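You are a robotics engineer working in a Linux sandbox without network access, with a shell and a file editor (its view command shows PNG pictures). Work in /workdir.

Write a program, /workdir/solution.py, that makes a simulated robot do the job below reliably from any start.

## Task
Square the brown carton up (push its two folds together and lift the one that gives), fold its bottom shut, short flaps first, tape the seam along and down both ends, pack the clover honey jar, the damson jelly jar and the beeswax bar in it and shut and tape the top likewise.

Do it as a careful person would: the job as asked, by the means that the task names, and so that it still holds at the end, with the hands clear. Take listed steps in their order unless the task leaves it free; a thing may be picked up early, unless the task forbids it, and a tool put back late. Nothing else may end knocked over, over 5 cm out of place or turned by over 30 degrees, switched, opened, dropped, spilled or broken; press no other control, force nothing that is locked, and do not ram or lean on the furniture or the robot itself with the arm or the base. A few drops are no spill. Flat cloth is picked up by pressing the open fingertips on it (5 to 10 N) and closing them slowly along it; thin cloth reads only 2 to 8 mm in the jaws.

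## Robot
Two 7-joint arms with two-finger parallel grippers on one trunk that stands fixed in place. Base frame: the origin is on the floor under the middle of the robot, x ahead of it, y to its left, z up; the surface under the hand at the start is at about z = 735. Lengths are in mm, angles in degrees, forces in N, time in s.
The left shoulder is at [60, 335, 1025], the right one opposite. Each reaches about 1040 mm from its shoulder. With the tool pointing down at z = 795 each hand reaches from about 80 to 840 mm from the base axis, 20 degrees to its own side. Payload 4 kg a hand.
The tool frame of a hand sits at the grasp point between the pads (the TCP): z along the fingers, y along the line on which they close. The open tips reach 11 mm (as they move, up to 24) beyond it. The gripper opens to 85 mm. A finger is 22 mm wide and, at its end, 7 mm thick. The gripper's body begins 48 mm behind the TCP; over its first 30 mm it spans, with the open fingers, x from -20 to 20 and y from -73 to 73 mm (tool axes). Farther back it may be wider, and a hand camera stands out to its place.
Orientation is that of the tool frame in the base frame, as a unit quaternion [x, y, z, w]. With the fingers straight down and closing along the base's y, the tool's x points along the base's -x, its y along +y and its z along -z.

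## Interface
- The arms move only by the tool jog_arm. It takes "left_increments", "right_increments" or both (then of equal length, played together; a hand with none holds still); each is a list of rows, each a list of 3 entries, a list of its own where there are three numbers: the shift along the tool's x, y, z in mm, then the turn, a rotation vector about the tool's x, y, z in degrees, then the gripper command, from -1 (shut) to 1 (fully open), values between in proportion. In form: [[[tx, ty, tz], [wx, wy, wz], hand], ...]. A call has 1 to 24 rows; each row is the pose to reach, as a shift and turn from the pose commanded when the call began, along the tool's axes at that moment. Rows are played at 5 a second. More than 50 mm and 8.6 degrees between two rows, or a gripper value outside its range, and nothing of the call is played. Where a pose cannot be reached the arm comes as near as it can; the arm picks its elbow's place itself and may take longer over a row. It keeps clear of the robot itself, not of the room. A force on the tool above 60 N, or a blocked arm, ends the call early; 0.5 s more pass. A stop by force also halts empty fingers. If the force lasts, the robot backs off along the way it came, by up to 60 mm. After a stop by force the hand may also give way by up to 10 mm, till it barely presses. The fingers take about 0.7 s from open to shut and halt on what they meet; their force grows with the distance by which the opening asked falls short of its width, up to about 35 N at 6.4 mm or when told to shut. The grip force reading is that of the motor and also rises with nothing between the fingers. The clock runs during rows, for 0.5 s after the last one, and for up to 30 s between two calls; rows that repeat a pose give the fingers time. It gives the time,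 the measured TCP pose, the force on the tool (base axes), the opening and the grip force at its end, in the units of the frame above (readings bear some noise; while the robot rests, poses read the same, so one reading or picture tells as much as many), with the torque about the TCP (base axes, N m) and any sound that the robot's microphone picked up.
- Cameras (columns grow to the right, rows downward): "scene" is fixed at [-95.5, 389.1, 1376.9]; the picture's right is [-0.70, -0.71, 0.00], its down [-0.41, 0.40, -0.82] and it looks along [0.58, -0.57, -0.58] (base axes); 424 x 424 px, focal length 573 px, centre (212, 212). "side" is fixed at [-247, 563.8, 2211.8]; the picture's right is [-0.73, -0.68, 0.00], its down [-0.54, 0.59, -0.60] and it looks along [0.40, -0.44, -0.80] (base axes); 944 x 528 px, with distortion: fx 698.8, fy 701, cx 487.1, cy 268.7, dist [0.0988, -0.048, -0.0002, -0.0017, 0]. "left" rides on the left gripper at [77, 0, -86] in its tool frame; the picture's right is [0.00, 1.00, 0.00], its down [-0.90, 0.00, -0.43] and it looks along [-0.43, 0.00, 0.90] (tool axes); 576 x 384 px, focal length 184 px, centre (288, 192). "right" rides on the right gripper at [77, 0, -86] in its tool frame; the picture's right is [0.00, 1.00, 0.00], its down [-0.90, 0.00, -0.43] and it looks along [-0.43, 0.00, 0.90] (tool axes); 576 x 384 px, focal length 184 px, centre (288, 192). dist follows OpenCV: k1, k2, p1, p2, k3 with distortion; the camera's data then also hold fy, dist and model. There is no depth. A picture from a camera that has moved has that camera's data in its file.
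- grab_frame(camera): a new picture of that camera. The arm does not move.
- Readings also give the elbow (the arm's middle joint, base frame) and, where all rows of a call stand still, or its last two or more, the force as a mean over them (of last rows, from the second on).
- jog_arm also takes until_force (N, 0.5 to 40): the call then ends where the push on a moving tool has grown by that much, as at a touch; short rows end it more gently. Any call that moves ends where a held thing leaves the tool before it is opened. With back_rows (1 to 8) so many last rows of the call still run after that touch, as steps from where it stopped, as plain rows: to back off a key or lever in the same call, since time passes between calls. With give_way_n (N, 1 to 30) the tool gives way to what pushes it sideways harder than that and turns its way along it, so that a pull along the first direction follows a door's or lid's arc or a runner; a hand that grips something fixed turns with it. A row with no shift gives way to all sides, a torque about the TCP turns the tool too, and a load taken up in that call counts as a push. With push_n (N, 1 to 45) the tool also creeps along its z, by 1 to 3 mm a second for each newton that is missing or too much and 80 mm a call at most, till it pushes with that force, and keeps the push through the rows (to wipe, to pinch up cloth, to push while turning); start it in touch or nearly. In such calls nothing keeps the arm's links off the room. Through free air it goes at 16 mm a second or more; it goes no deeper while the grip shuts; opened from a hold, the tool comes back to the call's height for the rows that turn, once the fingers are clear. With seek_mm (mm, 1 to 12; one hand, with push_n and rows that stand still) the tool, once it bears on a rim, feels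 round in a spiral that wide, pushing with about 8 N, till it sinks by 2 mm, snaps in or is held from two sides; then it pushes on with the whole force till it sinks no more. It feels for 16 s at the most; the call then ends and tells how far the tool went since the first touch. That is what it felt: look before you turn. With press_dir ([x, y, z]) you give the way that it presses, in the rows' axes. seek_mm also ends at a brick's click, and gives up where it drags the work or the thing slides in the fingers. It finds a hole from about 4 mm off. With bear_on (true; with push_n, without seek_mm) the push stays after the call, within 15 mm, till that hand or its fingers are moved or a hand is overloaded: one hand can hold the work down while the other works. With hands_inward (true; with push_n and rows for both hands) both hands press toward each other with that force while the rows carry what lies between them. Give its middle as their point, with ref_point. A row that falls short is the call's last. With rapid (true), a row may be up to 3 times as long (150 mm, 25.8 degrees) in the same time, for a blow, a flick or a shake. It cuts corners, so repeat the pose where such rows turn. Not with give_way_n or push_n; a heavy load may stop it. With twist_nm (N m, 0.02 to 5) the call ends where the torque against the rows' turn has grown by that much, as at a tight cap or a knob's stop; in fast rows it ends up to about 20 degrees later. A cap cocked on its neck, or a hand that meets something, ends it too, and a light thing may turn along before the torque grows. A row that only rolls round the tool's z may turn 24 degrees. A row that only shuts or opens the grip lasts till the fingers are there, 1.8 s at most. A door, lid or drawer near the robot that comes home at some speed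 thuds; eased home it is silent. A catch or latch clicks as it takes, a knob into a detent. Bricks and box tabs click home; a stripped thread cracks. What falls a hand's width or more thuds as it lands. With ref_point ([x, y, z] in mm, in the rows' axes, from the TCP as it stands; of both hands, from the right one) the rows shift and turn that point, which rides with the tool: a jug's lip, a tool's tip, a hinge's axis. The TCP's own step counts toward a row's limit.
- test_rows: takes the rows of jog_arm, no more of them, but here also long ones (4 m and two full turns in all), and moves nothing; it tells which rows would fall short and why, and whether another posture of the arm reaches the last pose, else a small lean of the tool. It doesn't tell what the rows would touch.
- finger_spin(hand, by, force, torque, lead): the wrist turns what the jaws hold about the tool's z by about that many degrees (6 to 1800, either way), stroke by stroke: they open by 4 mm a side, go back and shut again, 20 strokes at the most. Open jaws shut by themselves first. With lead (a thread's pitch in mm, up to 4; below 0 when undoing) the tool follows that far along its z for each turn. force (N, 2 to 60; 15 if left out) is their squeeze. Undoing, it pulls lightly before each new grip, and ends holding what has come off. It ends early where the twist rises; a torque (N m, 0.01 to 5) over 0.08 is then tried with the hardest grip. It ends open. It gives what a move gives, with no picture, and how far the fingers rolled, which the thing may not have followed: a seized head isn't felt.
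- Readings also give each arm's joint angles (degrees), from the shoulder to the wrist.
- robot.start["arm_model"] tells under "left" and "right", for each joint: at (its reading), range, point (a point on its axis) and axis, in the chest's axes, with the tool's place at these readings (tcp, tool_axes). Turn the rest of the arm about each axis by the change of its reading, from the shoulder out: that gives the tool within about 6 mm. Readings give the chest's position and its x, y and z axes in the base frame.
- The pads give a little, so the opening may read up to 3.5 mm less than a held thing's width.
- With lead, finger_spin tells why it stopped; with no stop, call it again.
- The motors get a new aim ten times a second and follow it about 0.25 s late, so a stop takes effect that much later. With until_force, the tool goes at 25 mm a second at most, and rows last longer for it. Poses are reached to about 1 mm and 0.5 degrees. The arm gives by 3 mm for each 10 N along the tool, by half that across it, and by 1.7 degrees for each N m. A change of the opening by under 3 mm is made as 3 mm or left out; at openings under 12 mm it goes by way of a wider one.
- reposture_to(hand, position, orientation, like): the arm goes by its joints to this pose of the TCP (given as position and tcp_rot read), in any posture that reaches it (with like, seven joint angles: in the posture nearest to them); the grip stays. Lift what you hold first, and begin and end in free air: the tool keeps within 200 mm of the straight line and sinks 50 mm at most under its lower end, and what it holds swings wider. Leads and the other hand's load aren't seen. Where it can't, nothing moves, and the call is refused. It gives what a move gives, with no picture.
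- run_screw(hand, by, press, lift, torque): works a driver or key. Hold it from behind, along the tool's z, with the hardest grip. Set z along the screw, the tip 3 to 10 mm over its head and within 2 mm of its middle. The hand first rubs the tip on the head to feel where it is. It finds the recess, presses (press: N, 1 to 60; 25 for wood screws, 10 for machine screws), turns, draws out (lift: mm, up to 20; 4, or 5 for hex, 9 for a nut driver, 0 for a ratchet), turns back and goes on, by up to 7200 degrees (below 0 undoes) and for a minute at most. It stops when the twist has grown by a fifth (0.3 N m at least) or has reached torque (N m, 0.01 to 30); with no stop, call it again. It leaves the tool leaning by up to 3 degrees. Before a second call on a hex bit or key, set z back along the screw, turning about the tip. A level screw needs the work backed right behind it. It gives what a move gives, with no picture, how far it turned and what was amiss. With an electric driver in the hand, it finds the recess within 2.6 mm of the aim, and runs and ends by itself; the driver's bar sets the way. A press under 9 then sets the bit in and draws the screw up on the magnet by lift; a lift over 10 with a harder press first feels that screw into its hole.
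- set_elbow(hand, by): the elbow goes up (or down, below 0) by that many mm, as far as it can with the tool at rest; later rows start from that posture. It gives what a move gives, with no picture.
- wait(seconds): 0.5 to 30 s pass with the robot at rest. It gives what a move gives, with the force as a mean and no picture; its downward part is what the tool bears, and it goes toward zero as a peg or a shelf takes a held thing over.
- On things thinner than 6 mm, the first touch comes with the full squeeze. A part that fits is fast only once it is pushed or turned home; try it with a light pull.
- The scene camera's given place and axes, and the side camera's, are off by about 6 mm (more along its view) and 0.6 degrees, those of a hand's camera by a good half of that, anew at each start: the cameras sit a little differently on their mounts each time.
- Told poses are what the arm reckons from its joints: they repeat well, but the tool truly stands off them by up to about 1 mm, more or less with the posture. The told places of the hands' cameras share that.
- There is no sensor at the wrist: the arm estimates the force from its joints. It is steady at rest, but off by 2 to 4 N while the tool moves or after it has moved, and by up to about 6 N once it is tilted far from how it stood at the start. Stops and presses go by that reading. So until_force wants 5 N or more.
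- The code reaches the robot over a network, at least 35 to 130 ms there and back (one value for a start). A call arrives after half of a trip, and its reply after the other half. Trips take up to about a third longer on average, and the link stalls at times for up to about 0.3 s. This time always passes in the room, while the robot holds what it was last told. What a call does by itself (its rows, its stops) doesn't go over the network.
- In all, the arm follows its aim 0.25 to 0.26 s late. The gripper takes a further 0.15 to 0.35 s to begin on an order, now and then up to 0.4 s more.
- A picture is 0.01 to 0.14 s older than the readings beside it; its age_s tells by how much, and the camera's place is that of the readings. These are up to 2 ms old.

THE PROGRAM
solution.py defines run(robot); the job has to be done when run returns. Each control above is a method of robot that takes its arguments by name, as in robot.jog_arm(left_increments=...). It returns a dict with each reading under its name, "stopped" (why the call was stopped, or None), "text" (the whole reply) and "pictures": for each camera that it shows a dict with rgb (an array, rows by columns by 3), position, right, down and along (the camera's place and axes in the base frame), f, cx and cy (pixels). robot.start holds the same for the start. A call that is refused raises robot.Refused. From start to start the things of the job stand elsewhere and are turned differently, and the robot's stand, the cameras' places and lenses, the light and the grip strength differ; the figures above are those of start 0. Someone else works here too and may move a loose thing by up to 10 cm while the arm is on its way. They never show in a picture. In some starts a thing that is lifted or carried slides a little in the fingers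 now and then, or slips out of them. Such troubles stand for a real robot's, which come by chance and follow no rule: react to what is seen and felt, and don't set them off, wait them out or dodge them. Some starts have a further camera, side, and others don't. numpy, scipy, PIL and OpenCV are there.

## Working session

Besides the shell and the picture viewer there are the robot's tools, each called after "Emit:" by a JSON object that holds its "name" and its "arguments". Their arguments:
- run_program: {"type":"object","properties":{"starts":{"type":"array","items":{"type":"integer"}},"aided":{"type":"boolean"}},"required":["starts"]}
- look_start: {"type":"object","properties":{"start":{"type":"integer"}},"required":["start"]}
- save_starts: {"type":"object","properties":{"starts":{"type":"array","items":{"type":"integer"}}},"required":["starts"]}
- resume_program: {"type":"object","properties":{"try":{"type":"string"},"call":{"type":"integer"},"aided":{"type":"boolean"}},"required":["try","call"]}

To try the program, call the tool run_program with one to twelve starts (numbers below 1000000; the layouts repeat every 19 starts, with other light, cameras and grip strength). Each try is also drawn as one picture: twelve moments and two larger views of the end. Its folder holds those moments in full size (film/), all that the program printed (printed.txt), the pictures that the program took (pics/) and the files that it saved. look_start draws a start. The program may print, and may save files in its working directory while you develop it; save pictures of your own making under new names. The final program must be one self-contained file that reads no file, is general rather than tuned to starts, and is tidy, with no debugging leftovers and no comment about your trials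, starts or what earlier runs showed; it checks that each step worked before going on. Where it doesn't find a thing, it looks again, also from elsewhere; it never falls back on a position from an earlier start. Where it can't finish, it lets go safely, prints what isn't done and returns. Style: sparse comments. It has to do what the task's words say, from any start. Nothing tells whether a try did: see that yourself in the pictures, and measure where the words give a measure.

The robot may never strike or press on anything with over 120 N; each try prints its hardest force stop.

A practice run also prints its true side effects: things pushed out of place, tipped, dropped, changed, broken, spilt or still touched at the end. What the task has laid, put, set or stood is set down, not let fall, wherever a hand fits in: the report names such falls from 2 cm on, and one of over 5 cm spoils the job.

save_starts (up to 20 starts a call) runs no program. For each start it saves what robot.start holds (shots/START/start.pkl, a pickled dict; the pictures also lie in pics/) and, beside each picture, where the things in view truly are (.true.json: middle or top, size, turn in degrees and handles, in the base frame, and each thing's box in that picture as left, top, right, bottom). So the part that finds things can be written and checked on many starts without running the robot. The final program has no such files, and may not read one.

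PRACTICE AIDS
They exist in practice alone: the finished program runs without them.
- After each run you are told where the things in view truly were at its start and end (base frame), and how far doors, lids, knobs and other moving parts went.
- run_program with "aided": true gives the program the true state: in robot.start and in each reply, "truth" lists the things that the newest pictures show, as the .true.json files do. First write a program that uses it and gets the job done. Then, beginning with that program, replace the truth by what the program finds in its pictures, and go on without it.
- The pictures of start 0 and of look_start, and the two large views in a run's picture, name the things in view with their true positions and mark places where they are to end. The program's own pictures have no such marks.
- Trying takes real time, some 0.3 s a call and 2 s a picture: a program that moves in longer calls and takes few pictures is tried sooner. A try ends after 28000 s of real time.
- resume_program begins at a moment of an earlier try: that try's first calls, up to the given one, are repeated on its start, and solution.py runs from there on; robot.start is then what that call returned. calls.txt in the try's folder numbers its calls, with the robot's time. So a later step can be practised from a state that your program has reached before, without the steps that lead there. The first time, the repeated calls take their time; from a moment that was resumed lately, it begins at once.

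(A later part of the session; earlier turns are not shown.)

```bash
cd /workdir/dev; cat job.py
```

```text
PARKED = {LEFT: Pose((470, 130, 1065), tool(90), 85.), RIGHT: Pose((470, -470, 1065), tool(-90), 85.)}
POSTURE = {LEFT: (9, 22, -26, 77, 9, 83, 56), RIGHT: (-55, 26, -57, 81, 22, 84, 88)}
FLOOR = 2 * CARD
HAND = {FLAT: RIGHT, GUN: RIGHT, **dict.fromkeys(GOODS, LEFT)}
TRIES = 3


class Job:
    def __init__(self, robot):
        self.robot, self.hands = robot, Hands(robot)
        self.mounts = {h: np.zeros(6) for h in HANDS}
        self.bench = self.box = self.overhead = self.gun_home = self.held = None

    def view(self, h):
        self.hands.wait(.5)
        return View(self.robot.grab_frame(camera=h)['pictures'][h], self.mounts[h], self.hands.gap(h))

    def park(self):
        """Brings the empty hands up and apart, and unwinds an arm that has come into an odd posture."""
        hands = self.hands
        hands.rise(SAFE)
        hands.attempt({h: [PARKED[h]] for h in HANDS}, step=45.)
        for h in HANDS:
            off = abs(hands.joints(h) - POSTURE[h]).max()
            if off > 55:
                hands.dbg('odd', False, [h])
                hands.attempt({h: [Pose(PARKED[h].p + Z * 45)]})
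            if off > 20 or h in hands.guessed:
                hands.reposture(h, PARKED[h].shifted(Z * 45 * (off > 55)), POSTURE[h])
        if any(norm(hands.aim[h].p - PARKED[h].p) > 1 for h in HANDS):
            hands.move({h: [PARKED[h]] for h in HANDS})
        hands.dbg('parked')

    def sweep(self, shift=0.):
        """Views of the whole table from both hands."""
        self.park()
        views = {h: [] for h in HANDS}
        for x, turn in ((390, 5), (470, 90), (523, 180)):
            self.hands.both(lambda h: Pose((x + shift, SIDE[h] * (255 + shift) - 125, 1065), tool(SIDE[h] * turn)), ())
            for h in HANDS:
                views[h].append(self.view(h))
        return views

    def find_loose(self, views, name):
        h, y = {FLAT: (None, -130), GUN: (RIGHT, -500)}.get(name, (LEFT, 130))
        everything = views[LEFT] + views[RIGHT]
        return (find(views.get(h, everything), name, SHAPES[name], Frame(470, y), 360)
                or find(everything, name, SHAPES[name], Frame(470, -150), 620))

    def survey(self, attempt):
        """Finds everything, and on these things how the two cameras sit on their mounts."""
        views = self.sweep(40. * (0, 1, -1)[attempt % 3])
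        everything, mounts = views[LEFT] + views[RIGHT], list(self.mounts.values())
        for mount in mounts:
            mount[:] = 0
        sheet, = search(everything, SHEET, Frame(460, -130), 340, cell=5.)
        flat, = fit(everything, [(SHAPES[FLAT], slot_to_left(everything, sheet))], (9, 5, 3), mounts)
        things = {FLAT: flat if flat.fits > .7 else None, **{name: self.find_loose(views, name) for name in (GUN, *GOODS)}}
        missing = [name for name, frame in things.items() if frame is None]
        if missing:
            raise Trouble('not found: ' + ', '.join(missing))
        frames = fit(everything, [(SHAPES[name], frame) for name, frame in things.items()], (3, 2), mounts)
        self.bench = Bench(everything, dict(zip(things, frames)))
        self.park()

    def look(self, h, frame, height, turn):
        """A view with the hand's camera over a place, or as near to that as the arm likes."""
        R = tool(turn)
        pose = Pose(frame(0, 0, height) - 54 * R[:, 0], R, 85.)
        for _ in range(15):
            if strain(h, pose):
                pose = pose.shifted(.1 * ((380, SIDE[h] * 300, height) - pose.p))
        self.hands.rise(SAFE, [h])
        self.hands.go(h, pose, step=45.)
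        return self.view(h)

    def goods(self):
        """What is still to be packed, from left to right."""
        things = self.bench.things
        return sorted(set(GOODS) & set(things), key=lambda name: -things[name].y)

    def follow_goods(self, view, but=None):
        things = self.bench.things
        for name in self.goods():
            if name != but:
                things[name] = find([view], name, SHAPES[name], things[name], 120) or things[name]

    def locate(self, name, turn=None):
        """Looks where a loose thing lies now: from above its last place, else all over the table."""
        things = self.bench.things
        h = HAND[name]
        for _ in range(4):
            last = things[name]
            facing = turn if name in GOODS else wrap(last.yaw, 180) - 180
            middle = Frame(*last(-20, 0)[:2]) if name == GUN else last
            view = self.look(h, middle, SAFE + 40 * (name == FLAT), facing)
            if h == LEFT:
                self.follow_goods(view, name)
            found = find([view], name, SHAPES[name], last, 130) or self.find_loose(self.sweep(), name)
            if found is None:
                break
            things[name] = found
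            if found.distance(last) < 30:
                return found
        raise Trouble(f'the {name} was not found')

    def see_carton(self, shape):
        """Looks at the standing carton from above; None if it does not have that shape."""
        height = max(shape.top + 170, SAFE)
        for above in (0, 70, 0):
            last = self.box
            self.overhead = self.look(RIGHT, last, height + above, last.yaw - 180)
            box = find([self.overhead], CARTON, shape, last, 130, last.yaw + np.arange(-48, 49, 3))
            if box:
                self.box = self.bench.things[CARTON] = box
                if box.distance(last) < 35 and box.seen > .8:
                    return box if box.fits > .6 else None
        return None

    def carton_at_work(self, shape, height, goal=None):
        """The stiff carton's place, after bringing it to where there is room to work on it."""
        goal = goal or self.bench.work
        for _ in range(3):
            box = self.see_carton(shape)
            if box is None:
                raise Trouble('the carton does not stand as it should')
            box = Frame(box.x, box.y, box.yaw)
            if abs(box.x - goal.x) < 15 and abs(box.y - goal.y) < 20 and abs(box.yaw - goal.yaw) < 6:
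                return box
            self.hands.slide(box, goal, height)
            self.box = goal
            self.park()
        raise Trouble('the carton does not stay at the work place')

    def take(self, name, choose):
        """Grips a loose thing in the pose chosen for its place, looking once more on the way down."""
        hands, things = self.hands, self.bench.things
        h = HAND[name]
        for _ in range(4):
            frame = self.locate(name, swing_and_turn(choose(things[name]).R, SIDE[h])[1])
            pose = choose(frame)
            if clearance(hand_balls(pose), self.bench.loose(name)) < -3:
                raise Trouble(f'there is no room to grip the {name}')
            high = Pose(pose.p + Z * 200, pose.R, 85.)
            hands.go(h, Pose(R=pose.R), high.at_height(max(high.p[2], SAFE - 40)), high.shifted(-Z * 100))
            again, = fit([self.view(h)], [(SHAPES[name], frame)])
            hands.dbg(f'again {name} {again.distance(frame):.1f} {again.fits:.2f} {again.seen:.2f}', False, [h])
            if again.fits < .4 or again.distance(frame) > 5:
                continue
            hands.go(h, pose.shifted(Z * 70), step=15)
            if hands.touch(h, -Z * 70, 10):
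                continue
            hands.grip({h: 0. if name == GUN else WIDTH[name] - 6})
            hands.dbg('gripped', False, [h])
            if self.holds(name):
                self.held = name, pose
                return frame, pose
            hands.grip({h: pose.gap})
        raise Trouble(f'the {name} could not be gripped')

    def holds(self, name):
        return -4.5 < self.hands.gap(HAND[name]) - WIDTH[name] < 3

    def set_down(self, pose, gap):
        """Lowers what a hand holds until it stands, lets go and lifts the fingers off it."""
        hands, h = self.hands, HAND[self.held[0]]
        hands.touch(h, Z * (pose.p[2] - 1 - hands.aim[h].p[2]), 8)
        hands.dbg('set', False, [h])
        hands.move({h: [Pose(gap=gap)] * 6}, letting_go=True)
        self.held = None
        hands.shift(h, Z * 50, step=15, letting_go=True)

    def put_back(self):
        name, pose = self.held
        hands, h = self.hands, HAND[name]
        hands.rise(SAFE - 20, [h], step=20)
        hands.go(h, Pose(pose.p, pose.R).at_height(SAFE - 20), Pose(pose.p + Z * 30), step=25, turn=6)
        self.set_down(pose, pose.gap)

    def carry(self, goal, lift):
        """Carries what a hand holds low over the table to a goal and sets it down."""
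        name, pose = self.held
        hands, h, start = self.hands, HAND[name], self.bench.things[name]

        def at(k, z):
            frame = start.toward(goal, k)
            return Pose(frame.place(start.local(pose.p)) + Z * z, frame.R @ start.R.T @ pose.R)
        hands.go(h, at(0, lift), step=8)
        hands.go(h, at(.5, lift), at(1, lift), step=14, turn=4)
        self.bench.things[name] = goal
        self.set_down(at(1, 0), pose.gap)

    def move_gun(self, goal, arrived):
        """Slides the gun to a goal, unless it has arrived where it should be."""
        for attempt in range(5):
            if arrived(self.locate(GUN)):
                return
            if attempt < 4:
                gun, _ = self.take(GUN, lambda gun: gun_grip(gun, 0, 180 * (abs(wrap(goal.yaw - gun.yaw)) < 110)))
                self.gun_home = self.gun_home or gun
                self.carry(Frame(goal.x, goal.y, gun.yaw + np.clip(wrap(goal.yaw - gun.yaw), -110, 110)), 4)
                self.park()
        raise Trouble('the tape gun does not stay where it is laid')

    def ready_gun(self, attempt=0):
        def handy(gun):
            return gun.y < -605 and gun.x < 570 and -5 < gun.yaw < 32 and strain(RIGHT, gun_grip(gun, GUN_LEAN)) < 8
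        self.move_gun(self.bench.gun_stand(), handy)

    def make_room(self):
        """Moves goods aside that lie on the work place or too cramped to be packed."""
        bench = self.bench
        self.follow_goods(self.view(LEFT))
        for name in self.goods():
            if bench.in_the_way(name, bench.things[name]) or bench.grasp(name, bench.things[name])[1] < 6:
                self.park()
                _, pose = self.take(name, lambda frame: bench.grasp(name, frame, (0, 20, 35, -20))[0])
                self.carry(*bench.aside(name, pose))
                if bench.in_the_way(name, self.locate(name, 90)):
                    raise Trouble(f'the {name} is still in the way')
                self.park()

    def stand_up(self, attempt):
        """Slides the flat carton to the work place, opens it and stands it on its top flaps."""
        hands, bench = self.hands, self.bench
        if not (self.box and self.see_carton(TUBE)):
            tube = hands.open_tube(self.flat_at_work())
            hands.clasp_tube(tube)
            self.box = Frame(bench.work.x, bench.work.y, 3)
            hands.roll_over(tube, ON_SIDE + 6, self.box, ON_FLAPS, 85., 58., 8.)
            hands.leave_ends(self.box, ON_FLAPS)
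            self.park()
            if not self.see_carton(TUBE):
                raise Trouble('the carton does not stand')
        del bench.things[FLAT]

    def flat_at_work(self):
        bench = self.bench
        goal = Frame(bench.work.x, bench.work.y - HALF_WIDTH)
        for _ in range(7):
            flat = self.locate(FLAT)
            flat = Frame(flat.x, flat.y, wrap(flat.yaw))
            if abs(flat.x - goal.x) < 10 and abs(flat.y - goal.y) < 20 and abs(flat.yaw) < 4:
                return flat
            step = goal if abs(flat.yaw) < 80 else goal.turned(flat.yaw - 70 * np.sign(flat.yaw))
            self.hands.drag_flat([flat] + bench.flat_way(flat, step))
            bench.things[FLAT] = step
            self.park()
        raise Trouble('the flat carton does not slide to the work place')

    def square_up(self, attempt):
        work = self.bench.work
        for _ in range(4):
            tube = self.see_carton(TUBE)
            if tube is None:
                raise Trouble('the carton does not stand')
            if abs(tube.skew) < 5 and tube.distance(work) < 15 and abs(tube.yaw - work.yaw) < 6:
                return
            self.hands.square(tube, work, 45. if tube.skew < -3 else 0.)
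            self.box = work
            self.park()
        raise Trouble('the corners do not stay square')

    def fold_bottom(self, attempt):
        if attempt == 0 or not self.folded(BOTTOM_UP):
            if attempt:
                self.square_up(attempt)
            self.hands.fold_bottom(Frame(self.box.x, self.box.y, self.box.yaw + self.box.skew / 3))
            self.park()
            if not self.folded(BOTTOM_UP):
                raise Trouble('the flaps do not stay folded')

    def folded(self, shape, angle=42.):
        box = self.see_carton(shape)
        return box is not None and min(box.folds) > angle

    def seal(self, shape, height, attempt):
        """Tapes the upper seam and lays the gun down again."""
        hands = self.hands
        self.ready_gun()
        box = self.carton_at_work(shape, height)
        if attempt and self.sealed(shape, height):
            return
        gun, pose = self.take(GUN, lambda gun: gun_grip(gun, GUN_LEAN))
        roller = (gun(*ROLLER, GUN_HEIGHT) - pose.p) @ pose.R - hands.lag(RIGHT) @ pose.R * (1, 0, 1)
        hands.shift(RIGHT, Z * 12, step=4)
        hands.tape(box, height, pose.R.T @ gun.R, roller, attempt)
        self.put_back()
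        self.park()
        if not self.sealed(shape, height):
            raise Trouble('the tape is not on all the way')

    def sealed(self, shape, height):
        """Looks at both ends of the carton for tape along the seam and down the walls."""
        if not self.folded(shape, 80.):
            return False
        box, top, views, shares = self.box, height + LID, [], []
        for h in HANDS:
            views.append(self.look(h, Frame(*box(0, SIDE[h] * 240)[:2]), top + 110, box.yaw - 180 * (h == RIGHT)))
            shares.append(tape_share(views[-1:], box, [(SIDE[h] * END, top - depth) for depth in range(12, 45, 4)]))
            self.park()
        shares.append(tape_share(views, box, [(y, top) for y in range(-100, 101, 5)]))
        self.hands.dbg(f'TAPE {shares}', False, [])
        return min(shares) > .93

    def turn_upright(self, attempt):
        work, halfway = self.bench.work, self.bench.halfway
        if attempt == 0 or self.see_carton(BOTTOM_UP) and self.seam_on_top():
            self.hands.turn_over(self.carton_at_work(BOTTOM_UP, ON_FLAPS), ON_FLAPS, halfway, ON_SIDE)
            self.box = halfway
            self.park()
        if attempt == 0 or self.see_carton(ON_ITS_SIDE):
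            self.hands.turn_over(self.carton_at_work(ON_ITS_SIDE, ON_SIDE, halfway), ON_SIDE, work, UPRIGHT)
            self.box = work
            self.park()
        if not self.see_carton(OPEN_BOX) or self.seam_on_top():
            raise Trouble('the carton does not stand upright')

    def seam_on_top(self):
        """Tells the taped bottom from the open top, whose outlines are alike."""
        return tape_share([self.overhead], self.box, [(y, ON_FLAPS + LID) for y in range(-90, 91, 10)]) > .6

    def packed(self, name):
        """Whether the last view into the carton shows another colour than the floor's at a thing's place."""
        square = np.linspace(-16, 16, 17)
        place = colour_at([self.overhead], patch(self.box, square, SLOTS[name][0] + square, SHAPES[name].top + FLOOR))
        floor = colour_at([self.overhead], patch(self.box, np.r_[-62:-44:3, 46:63:3], 2 * square, TABLE + FLOOR))
        return norm(np.diff(np.log((place + 1) / (floor + 1)))) > .17

    def pack(self, name, attempt):
        box = self.carton_at_work(OPEN_BOX, UPRIGHT)
        if attempt == 0 or not self.packed(name):
            self.park()
            self.put_in(name, box)
            self.park()
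            if not (self.see_carton(OPEN_BOX) and self.packed(name)):
                raise Trouble(f'the {name} is not at its place in the carton')
        del self.bench.things[name]

    def put_in(self, name, box):
        hands = self.hands
        y, lean, height = SLOTS[name]
        _, pose = self.take(name, lambda frame: self.bench.grasp(name, frame)[0])
        goal = Pose(box(0, y, TABLE + FLOOR + height), box.tool(90, lean, 90))
        high = Pose(box(0, y * .55, UPRIGHT + 200), box.tool(90, max(lean, 0), 90))
        rim = Pose(box(0, y * .7, TABLE + 160), box.tool(90, max(lean, -12), 90))
        hands.shift(LEFT, Z * 12, step=5)
        hands.rise(high.p[2], [LEFT], step=25)
        hands.go(LEFT, Pose(box(0, 260, high.p[2])), high, step=25)
        self.view(LEFT)
        hands.go(LEFT, rim, goal.shifted(Z * 50), step=15, turn=4)
        self.set_down(goal, WIDTH[name] + 7)
        hands.go(LEFT, rim, high, step=20)

    def fold_top(self, attempt):
        if attempt == 0 or not self.folded(SHUT_BOX):
            self.hands.fold_top(self.carton_at_work(OPEN_BOX, UPRIGHT))
            self.park()
            if not self.folded(SHUT_BOX):
                raise Trouble('the flaps do not stay folded')

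    def tidy(self, attempt):
        home = self.gun_home
        if home:
            self.move_gun(home, lambda gun: gun.distance(home) < 20 and abs(wrap(gun.yaw - home.yaw)) < 10)
        self.park()

    def recover(self):
        """Draws the hands back from the work, puts back what one of them holds, and parks them."""
        hands = self.hands
        if self.held and not self.holds(self.held[0]):
            self.held = None
        for h in HANDS:
            aim = hands.aim[h]
            if aim.p[2] < SAFE - 30 and not (self.held and HAND[self.held[0]] == h):
                hands.attempt({h: [Pose(gap=min(85., hands.gap(h) + 10))] * 5})
                hands.attempt({h: [hands.aim[h].shifted(-aim.R[:, 2] * 35)]}, step=10)
                hands.attempt({h: [hands.aim[h].at_height(SAFE)]}, step=20)
        if self.held:
            hands.attempt({h: [PARKED[h]] for h in HANDS if h != HAND[self.held[0]]})
            self.put_back()
        self.park()

    def recovered(self):
        """Whether the hands got clear and empty; if not, what is held is at least set down where it is."""
        for last_resort in (False, False, True):
            try:
                if last_resort and self.held:
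                    name, pose = self.held
                    self.set_down(pose, pose.gap)
                self.recover()
                return True
            except Trouble as trouble:
                self.hands.dbg('trouble', True)
                print(f'Trouble in letting go: {trouble}')
        return False

    def run(self):
        steps = [('find the things', self.survey), ('make room', self.ready_gun),
                 ('open the carton', self.stand_up), ('square it up', self.square_up),
                 ('fold the bottom', self.fold_bottom), ('tape the bottom', partial(self.seal, BOTTOM_UP, ON_FLAPS)),
                 ('turn the carton upright', self.turn_upright),
                 *[('pack the ' + name, partial(self.pack, name)) for name in GOODS],
                 ('fold the top', self.fold_top), ('tape the top', partial(self.seal, SHUT_BOX, UPRIGHT)),
                 ('put the tape gun back', self.tidy)]
        steps = steps[FIRST(self):STOP]
        for k, (what, step) in enumerate(steps):
            self.hands.dbg('STEP ' + what, False, [], self)
            if not self.persist(what, step):
                if step != self.tidy and not self.held:
                    self.persist(*steps[-1])
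                print('Not done: ' + ', '.join(what for what, _ in steps[k:-1] or steps[-1:]))
                return
        print('Done.')

    def persist(self, what, step):
        for attempt in range(TRIES):
            try:
                if self.bench and self.goods() and step != self.tidy:
                    self.make_room()
                step(attempt)
                return True
            except Trouble as trouble:
                self.hands.dbg('trouble', True)
                print(f'Trouble at "{what}": {trouble}')
            if not self.recovered():
                break
        return False


def run(robot):
    Job(robot).run()
```

```bash
cd /workdir/dev; cat core.py; cat dbg.py; cat hook.py
```

```text
import math
from collections import namedtuple
from functools import partial

import cv2
import numpy as np
from scipy.optimize import least_squares
from scipy.spatial.distance import cdist
from scipy.spatial.transform import Rotation

X, Y, Z = np.eye(3)
LEFT, RIGHT = 'left', 'right'
HANDS = (LEFT, RIGHT)
SIDE = {LEFT: 1, RIGHT: -1}
DOWN = np.diag([-1., 1., -1.])
TABLE = 735.
SAFE = TABLE + 305
LOST = 'left the tool'


class Trouble(Exception):
    """A step did not go as it should."""


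def sin(deg):
    return math.sin(math.radians(deg))


def cos(deg):
    return math.cos(math.radians(deg))


def norm(v):
    return float(np.linalg.norm(v))


def unit(v):
    return np.asarray(v, float) / norm(v)


def wrap(deg, period=360.):
    return (deg + period / 2) % period - period / 2


def heading(deg):
    return np.array([cos(deg), sin(deg), 0.])


def bearing(v):
    return math.degrees(math.atan2(v[1], v[0]))


def rot(axis, deg):
    return Rotation.from_rotvec(unit(axis) * math.radians(deg)).as_matrix()


def angle_between(Ra, Rb):
    return math.degrees(Rotation.from_matrix(Ra.T @ Rb).magnitude())


def tool(turn, lean=0., toward=0.):
    """Fingers down, turned about the vertical, with the wrist leaning toward a bearing."""
    return rot(np.cross(Z, heading(toward)), lean) @ rot(Z, turn) @ DOWN


def swing_and_turn(R, side):
    """Splits an orientation into lean and turn, the turn taken within the wrist's range."""
    axis = np.cross(-Z, R[:, 2])
    swing = axis / max(norm(axis), 1e-9) * math.atan2(norm(axis), -R[2, 2])
    x = Rotation.from_rotvec(-swing).apply(R[:, 0])
    return swing, side * (wrap(side * bearing(-x) - 120) + 120)


def tip_length(gap):
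    return 24.3 - 54 * (1 - math.sqrt(1 - ((gap / 2 - 5) / 57.15) ** 2))


class Pose:
    """A hand's place, orientation and opening; None keeps what was."""

    def __init__(self, p=None, R=None, gap=None):
        self.p = None if p is None else np.array(p, float)
        self.R, self.gap = R, gap

    def after(self, last):
        return Pose(*(b if a is None else a for a, b in zip((self.p, self.R, self.gap), (last.p, last.R, last.gap))))

    def shifted(self, by):
        return Pose(self.p + by, self.R, self.gap)

    def at_height(self, z):
        return self.shifted(Z * (z - self.p[2]))


def tip_at(point, R, gap=0.):
    return Pose(point - R[:, 2] * tip_length(gap), R, gap)


def shoulder(h):
    return np.array([60., SIDE[h] * 335, 1025])


def strain(h, pose):
    """By how much a pose lies outside the arm's easy range, in mm and degrees; 0 inside it."""
    reach = pose.p - 309.5 * pose.R[:, 2] - shoulder(h)
    length, out = norm(reach), unit(reach)
    along = min((length ** 2 + 421 ** 2 - 314 ** 2) / (2 * length), 421)
    elbow = out * along + unit(Z - out * out[2]) * math.sqrt(421 ** 2 - along ** 2)
    bend = math.degrees(math.acos(np.clip(unit(reach - elbow) @ pose.R[:, 2], -1, 1)))
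    return max(0., 290 - length, length - 705, bend - 108)


class Frame:
    """A place and yaw on the table: x points away from the robot, y to its left, z is the height.

    A carton's frame also has a skew, which turns the x axis alone, and the angles of its long upper flaps.
    """

    def __init__(self, x, y, yaw=0., skew=0., *folds):
        self.x, self.y, self.yaw, self.skew = float(x), float(y), float(yaw), float(skew)
        self.folds = folds or (0., 0.)
        self.R = np.column_stack([heading(yaw), heading(yaw + 90), Z])
        self.axes = np.array([heading(yaw + skew), heading(yaw + 90), Z])
        self.origin = np.array([x, y, 0.])

    def __call__(self, x, y, z=0.):
        return self.place((x, y, z))

    def place(self, points):
        return self.origin + np.asarray(points) @ self.axes

    def local(self, points):
        return (np.asarray(points) - self.origin) @ self.R

    def tool(self, turn, lean=0., toward=0.):
        return tool(turn + self.yaw, lean, toward + self.yaw)

    def turned(self, by):
        return Frame(self.x, self.y, self.yaw + by, self.skew)

    def distance(self, other):
        return norm(self.origin - other.origin)

    def toward(self, other, k):
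        return Frame(self.x + (other.x - self.x) * k, self.y + (other.y - self.y) * k,
                     self.yaw + (other.yaw - self.yaw) * k)


class Arms:
    """Moves the hands to poses in the base frame and keeps the last readings."""

    def __init__(self, robot):
        self.robot = robot
        self.reading = robot.start
        self.sounds, self.guessed = [], set(HANDS)
        self.aim = {h: Pose(self.position(h), self.orientation(h), min(85., self.gap(h))) for h in HANDS}

    def position(self, h):
        return np.array(self.reading[h + '_position'], float)

    def orientation(self, h):
        return Rotation.from_quat(self.reading[h + '_tcp_rot']).as_matrix()

    def force(self, h):
        return np.array(self.reading[h + '_force'], float)

    def torque(self, h):
        return np.array(self.reading[h + '_torque'], float)

    def gap(self, h):
        return self.reading[h + '_finger_gap']

    def joints(self, h):
        return np.array(self.reading[h + '_joint angles'], float)

    def lag(self, h):
        """How far the hand is held off its aim."""
        return self.position(h) - self.aim[h].p

    def settle(self, h):
        """After a stop the aim is the pose that was reached, which the readings tell only roughly."""
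        self.aim[h] = Pose(self.position(h), self.orientation(h), self.aim[h].gap)
        self.guessed.add(h)

    def note(self, reply):
        self.reading = reply
        for line in reply['text'].split('\n'):
            if line.startswith('heard:'):
                self.sounds += [word.strip() for word in line[6:].split(',')]

    def wait(self, seconds):
        self.note(self.robot.wait(seconds=seconds))

    def reposture(self, h, pose, joints):
        """Goes to a pose by the joints, after which the aim is known exactly again."""
        try:
            self.note(self.robot.reposture_to(hand=h, position=pose.p.tolist(), like=list(joints),
                                              orientation=Rotation.from_matrix(pose.R).as_quat().tolist()))
        except self.robot.Refused:
            return
        if self.reading['stopped']:
            self.settle(h)
        else:
            self.aim[h] = Pose(pose.p, pose.R, self.aim[h].gap)
            self.guessed.discard(h)

    def lower_elbow(self, h, height):
        self.note(self.robot.set_elbow(hand=h, by=min(-50., height - self.reading[h + '_elbow'][2])))

    def row(self, h, pose):
        aim = self.aim[h]
        turn = np.degrees(Rotation.from_matrix(aim.R.T @ pose.R).as_rotvec())
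        return [(aim.R.T @ (pose.p - aim.p)).tolist(), turn.tolist(), pose.gap / 42.5 - 1]

    def play(self, tracks, **options):
        """Plays equally long lists of poses; returns why it ended early, or None."""
        count = len(next(iter(tracks.values())))
        size = math.ceil(count / math.ceil(count / 24))
        for i in range(0, count, size):
            part = {h: track[i:i + size] for h, track in tracks.items()}
            rows = {h + '_increments': [self.row(h, pose) for pose in part[h]] for h in part}
            try:
                self.note(self.robot.jog_arm(**rows, **options))
            except self.robot.Refused as refusal:
                return str(refusal)
            self.aim.update({h: part[h][-1] for h in part})
            if self.reading['stopped']:
                for h in HANDS:
                    self.settle(h)
                return self.reading['stopped']
            for h in part:
                off = norm(self.lag(h)) + 3 * angle_between(self.aim[h].R, self.orientation(h))
                if h + ' hand out of reach' in self.reading['text'] and off > 8:
                    self.settle(h)
                    return f'the {h} hand is out of reach'
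        return None

    def tracks(self, ways, step, turn):
        """Rows through the given poses, the hands keeping time with each other."""
        last = {h: self.aim[h] for h in ways}
        tracks = {h: [] for h in ways}
        for i in range(max(map(len, ways.values()))):
            goal = {h: way[min(i, len(way) - 1)].after(last[h]) for h, way in ways.items()}
            ends, count = {}, 1
            for h in ways:
                (s0, t0), (s1, t1) = ends[h] = [swing_and_turn(q.R, SIDE[h]) for q in (last[h], goal[h])]
                if angle_between(last[h].R, goal[h].R) < 45:
                    t1 = t0 + wrap(t1 - t0)
                    ends[h][1] = s1, t1
                sweep = math.degrees(norm(s1 - s0)) + abs(t1 - t0)
                count = max(count, math.ceil(norm(goal[h].p - last[h].p) / step), math.ceil(sweep / turn))
            for h in ways:
                (s0, t0), (s1, t1) = ends[h]
                for k in np.arange(1, count + 1) / count:
                    R = Rotation.from_rotvec(s0 + (s1 - s0) * k).as_matrix() @ tool(t0 + (t1 - t0) * k)
                    tracks[h].append(Pose(last[h].p + (goal[h].p - last[h].p) * k, R, goal[h].gap))
            last = goal
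        return tracks

    def attempt(self, ways, step=35., turn=8., **options):
        return self.play(self.tracks(ways, step, turn), **options)

    def move(self, ways, letting_go=False, **options):
        stopped = self.attempt(ways, **options)
        for _ in range(2 * letting_go):
            if stopped and LOST in stopped:
                stopped = self.attempt({h: way[-1:] for h, way in ways.items()}, **options)
        if stopped:
            raise Trouble(stopped)

    def go(self, h, *way, **options):
        self.move({h: way}, **options)

    def both(self, pose, *args, **options):
        """Both hands go through pose(hand, *a) for each a."""
        self.move({h: [pose(h, *a) for a in args] for h in HANDS}, **options)

    def shift(self, h, by, **options):
        self.go(h, self.aim[h].shifted(by), **options)

    def rise(self, height, hands=HANDS, **options):
        ways = {h: [self.aim[h].at_height(height)] for h in hands if self.aim[h].p[2] < height - 1}
        if ways:
            self.move(ways, **options)

    def touch(self, h, by, force=6.):
        """Moves on until the hand meets something; tells whether it did."""
        return bool(self.attempt({h: [self.aim[h].shifted(by)]}, step=3., until_force=force))

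    def grip(self, gaps):
        self.move({h: [Pose(gap=gap)] * 6 for h, gap in gaps.items()})


import glob, pickle, sys, traceback, time
np.set_printoptions(precision=1, suppress=True, linewidth=200)
LOG = open('log.txt', 'w'); COUNT = [0]; LAST = {}
def log(*a): print(*a, file=LOG, flush=True)


def truth(reply):
    return {x['name']: x for x in reply.get('truth') or []}


def state(T):
    out = [''.join(w[0] for w in k.split()[2:]) + f"={t['now']:.0f}" for k, t in sorted(T.items()) if 'now' in t and not k.endswith(('back wall', 'right wall'))]
    if 'brown carton left wall' in T and 'brown carton right wall' in T:
        l, r = (np.array(T[f'brown carton {k} wall']['centre']) for k in ('left', 'right'))
        out += [f"| box {(l + r) / 2} {wrap(bearing(l - r) - 90, 180):.1f}"]
    out += [f"| {k.split()[0]} {t['centre']} {t.get('yaw', '')} {t.get('tilt', '')}" for k, t in T.items() if k.endswith(('jar', 'bar', 'gun', 'brown carton'))]
    return ' '.join(out).replace('.0,', ',').replace('.0]', ']').replace('.0 ', ' ')


def snap(arms, cam, name):
    r = arms.robot.grab_frame(camera=cam)
    p = r['pictures'][cam]; COUNT[0] += 1
    cv2.imwrite(f'd{COUNT[0]:03d}_{name}.png', p['rgb'][:, :, ::-1])
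    if cam in HANDS:
        pickle.dump(dict(pic=p, truth=r.get('truth'), gap=arms.gap(cam), aim=(arms.position(cam), arms.orientation(cam)), mount=LAST.get('mounts', {}).get(cam)), open(f'd{COUNT[0]:03d}_{name}.pkl', 'wb'))
    if r.get('truth'): log(f'   ST{COUNT[0]}', state(truth(r)))
    return p


def F(f): return f and (f.x, f.y, f.yaw, f.skew)
def G(t): return t and Frame(*t)


def FIRST(job):
    if not RESUME: return 0
    D = pickle.load(open(glob.glob(f'/workdir/runs/{RESUME[0]}/step{RESUME[1]:02d}.pkl')[0], 'rb'))
    b = job.bench = Bench.__new__(Bench); b.__dict__.update(D['bench'])
    b.things = {k: G(v) for k, v in D['things'].items()}; b.work, b.halfway = G(D['work']), G(D['halfway'])
    job.box, job.gun_home = G(D['box']), G(D['home'])
    for h in HANDS: job.mounts[h][:] = D['mounts'][h]
    LAST['step'] = RESUME[1]; LAST['calls'] = D['calls']; LAST['mounts'] = job.mounts
    return RESUME[1]


def dbg(a, tag, picture=False, hands=HANDS, job=None):
    if job:
        k = LAST['step'] = LAST.get('step', 0) + 1
        b = job.bench
        if b: pickle.dump(dict(bench={k: v for k, v in b.__dict__.items() if k not in ('things', 'work', 'halfway')}, things={k: F(v) for k, v in b.things.items()},
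                               work=F(b.work), halfway=F(b.halfway), box=F(job.box), home=F(job.gun_home), mounts=job.mounts, calls=LAST.get('calls')), open(f'step{k - 1:02d}.pkl', 'wb'))
        tag += f' #{k - 1}'
    log(f"[{tag}] t={a.reading['clock']} n={LAST.get('calls')}", *a.sounds[getattr(a, 'told', 0):])
    a.told = len(a.sounds)
    for h in hands:
        log('  ', h[0], a.position(h), 'lag', a.lag(h), 'F', a.force(h), 'T', a.torque(h), a.gap(h), ' '.join(f'{q:.0f}' for q in a.joints(h)))
    if picture and (PICTURES or tag == 'trouble'):
        snap(a, 'scene', tag.split()[0])
    if tag == 'trouble': log(traceback.format_exc()[-900:])


def view(self, h):
    self.hands.wait(.5)
    LAST['mounts'] = self.mounts
    return View(snap(self.hands, h, h), self.mounts[h], self.hands.gap(h))


_note = Arms.note
def note(self, reply):
    _note(self, reply)
    extra = [l[:170] for l in reply['text'].split('\n') if l and not l.startswith(('clock', 'left_', 'right_', 'chest', 'left joints', 'right joints', 'heard', 'stops so far', 'stopped in row', 'waited'))]
    if extra: log('   NOTE', extra)


_find = find
def find(views, name, *a, **k):
    f = _find(views, name, *a, **k)
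    log('   find', name, f and f'{f.x:.1f} {f.y:.1f} {f.yaw:.1f} sk {f.skew:.1f} fits {f.fits:.2f} seen {f.seen:.2f}' + (f' folds {np.array(f.folds)}' if f.folds[0] > 1 else ''))
    return f


_Bench = Bench.__init__
def bench(self, *a):
    _Bench(self, *a); log('BENCH', self.edge, self.work.x, {k[:4]: (round(f.x), round(f.y), round(f.yaw)) for k, f in self.things.items()}, LAST['mounts'])


class Counting:
    def __init__(self, robot): self.__dict__['r'] = robot
    def __getattr__(self, k):
        v = getattr(self.r, k)
        if k in ('jog_arm', 'wait', 'grab_frame', 'reposture_to', 'test_rows', 'set_elbow'): LAST['calls'] = LAST.get('calls', 0) + 1
        return v


PICTURES = False
RESUME, STOP = None, None
Arms.note, Arms.dbg, Job.view, Bench.__init__ = note, dbg, view, bench
_run = run
def run(robot):
    t = time.time(); _run(Counting(robot)); print('real', round(time.time() - t))


def layout(robot):
    p = np.array(robot.start['left_position'])
    return min(range(19), key=lambda s: norm(p - pickle.load(open(f'/workdir/shots/{s}/start.pkl', 'rb'))['left_position']))


_persist = Job.persist
def persist(self, what, step):
    L = layout(self.robot)
    offs = {7: ((-60, 60, 10), (0, -80, -15), (-65, 65, 8), (20, 60, -12)), 2: ((0, -80, -15), (-60, 60, 10), (0, -80, 12), (-50, 60, 12))}.get(L)
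    k = {'tape the bottom': 0, 'turn the carton upright': 1, 'pack the damson jelly jar': 2, 'tape the top': 3}.get(what)
    if offs and k is not None:
        shape, height = ((BOTTOM_UP, ON_FLAPS), (BOTTOM_UP, ON_FLAPS), (OPEN_BOX, UPRIGHT), (SHUT_BOX, UPRIGHT))[k]
        try:
            b = self.see_carton(shape); b = Frame(b.x, b.y, b.yaw); g = Frame(b.x + offs[k][0], b.y + offs[k][1], b.yaw + offs[k][2])
            self.park(); self.hands.slide(b, g, height); self.park(); self.hands.dbg(f'HOOK slid to {F(g)}', True); snap(self.hands, 'scene', 'hook')
        except Trouble as t:
            log('HOOK trouble', t); self.recovered()
    if L in (1, 5) and what in ('pack the clover honey jar', 'pack the damson jelly jar'):
        name = what[9:]
        _, pose = self.take(name, lambda f: self.bench.grasp(name, f)[0])
        self.hands.go(LEFT, pose.shifted(Z * (200 if name == CLOVER else 100)).after(self.hands.aim[LEFT]).__class__(pose.p + Z * (200 if name == CLOVER else 100)), step=25)
        self.hands.attempt({LEFT: [Pose(gap=85.)] * 6}); self.held = None
        self.hands.wait(3); self.hands.dbg('HOOK dropped'); snap(self.hands, 'scene', 'hook'); self.park()
    return _persist(self, what, step)
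Job.persist = persist
```

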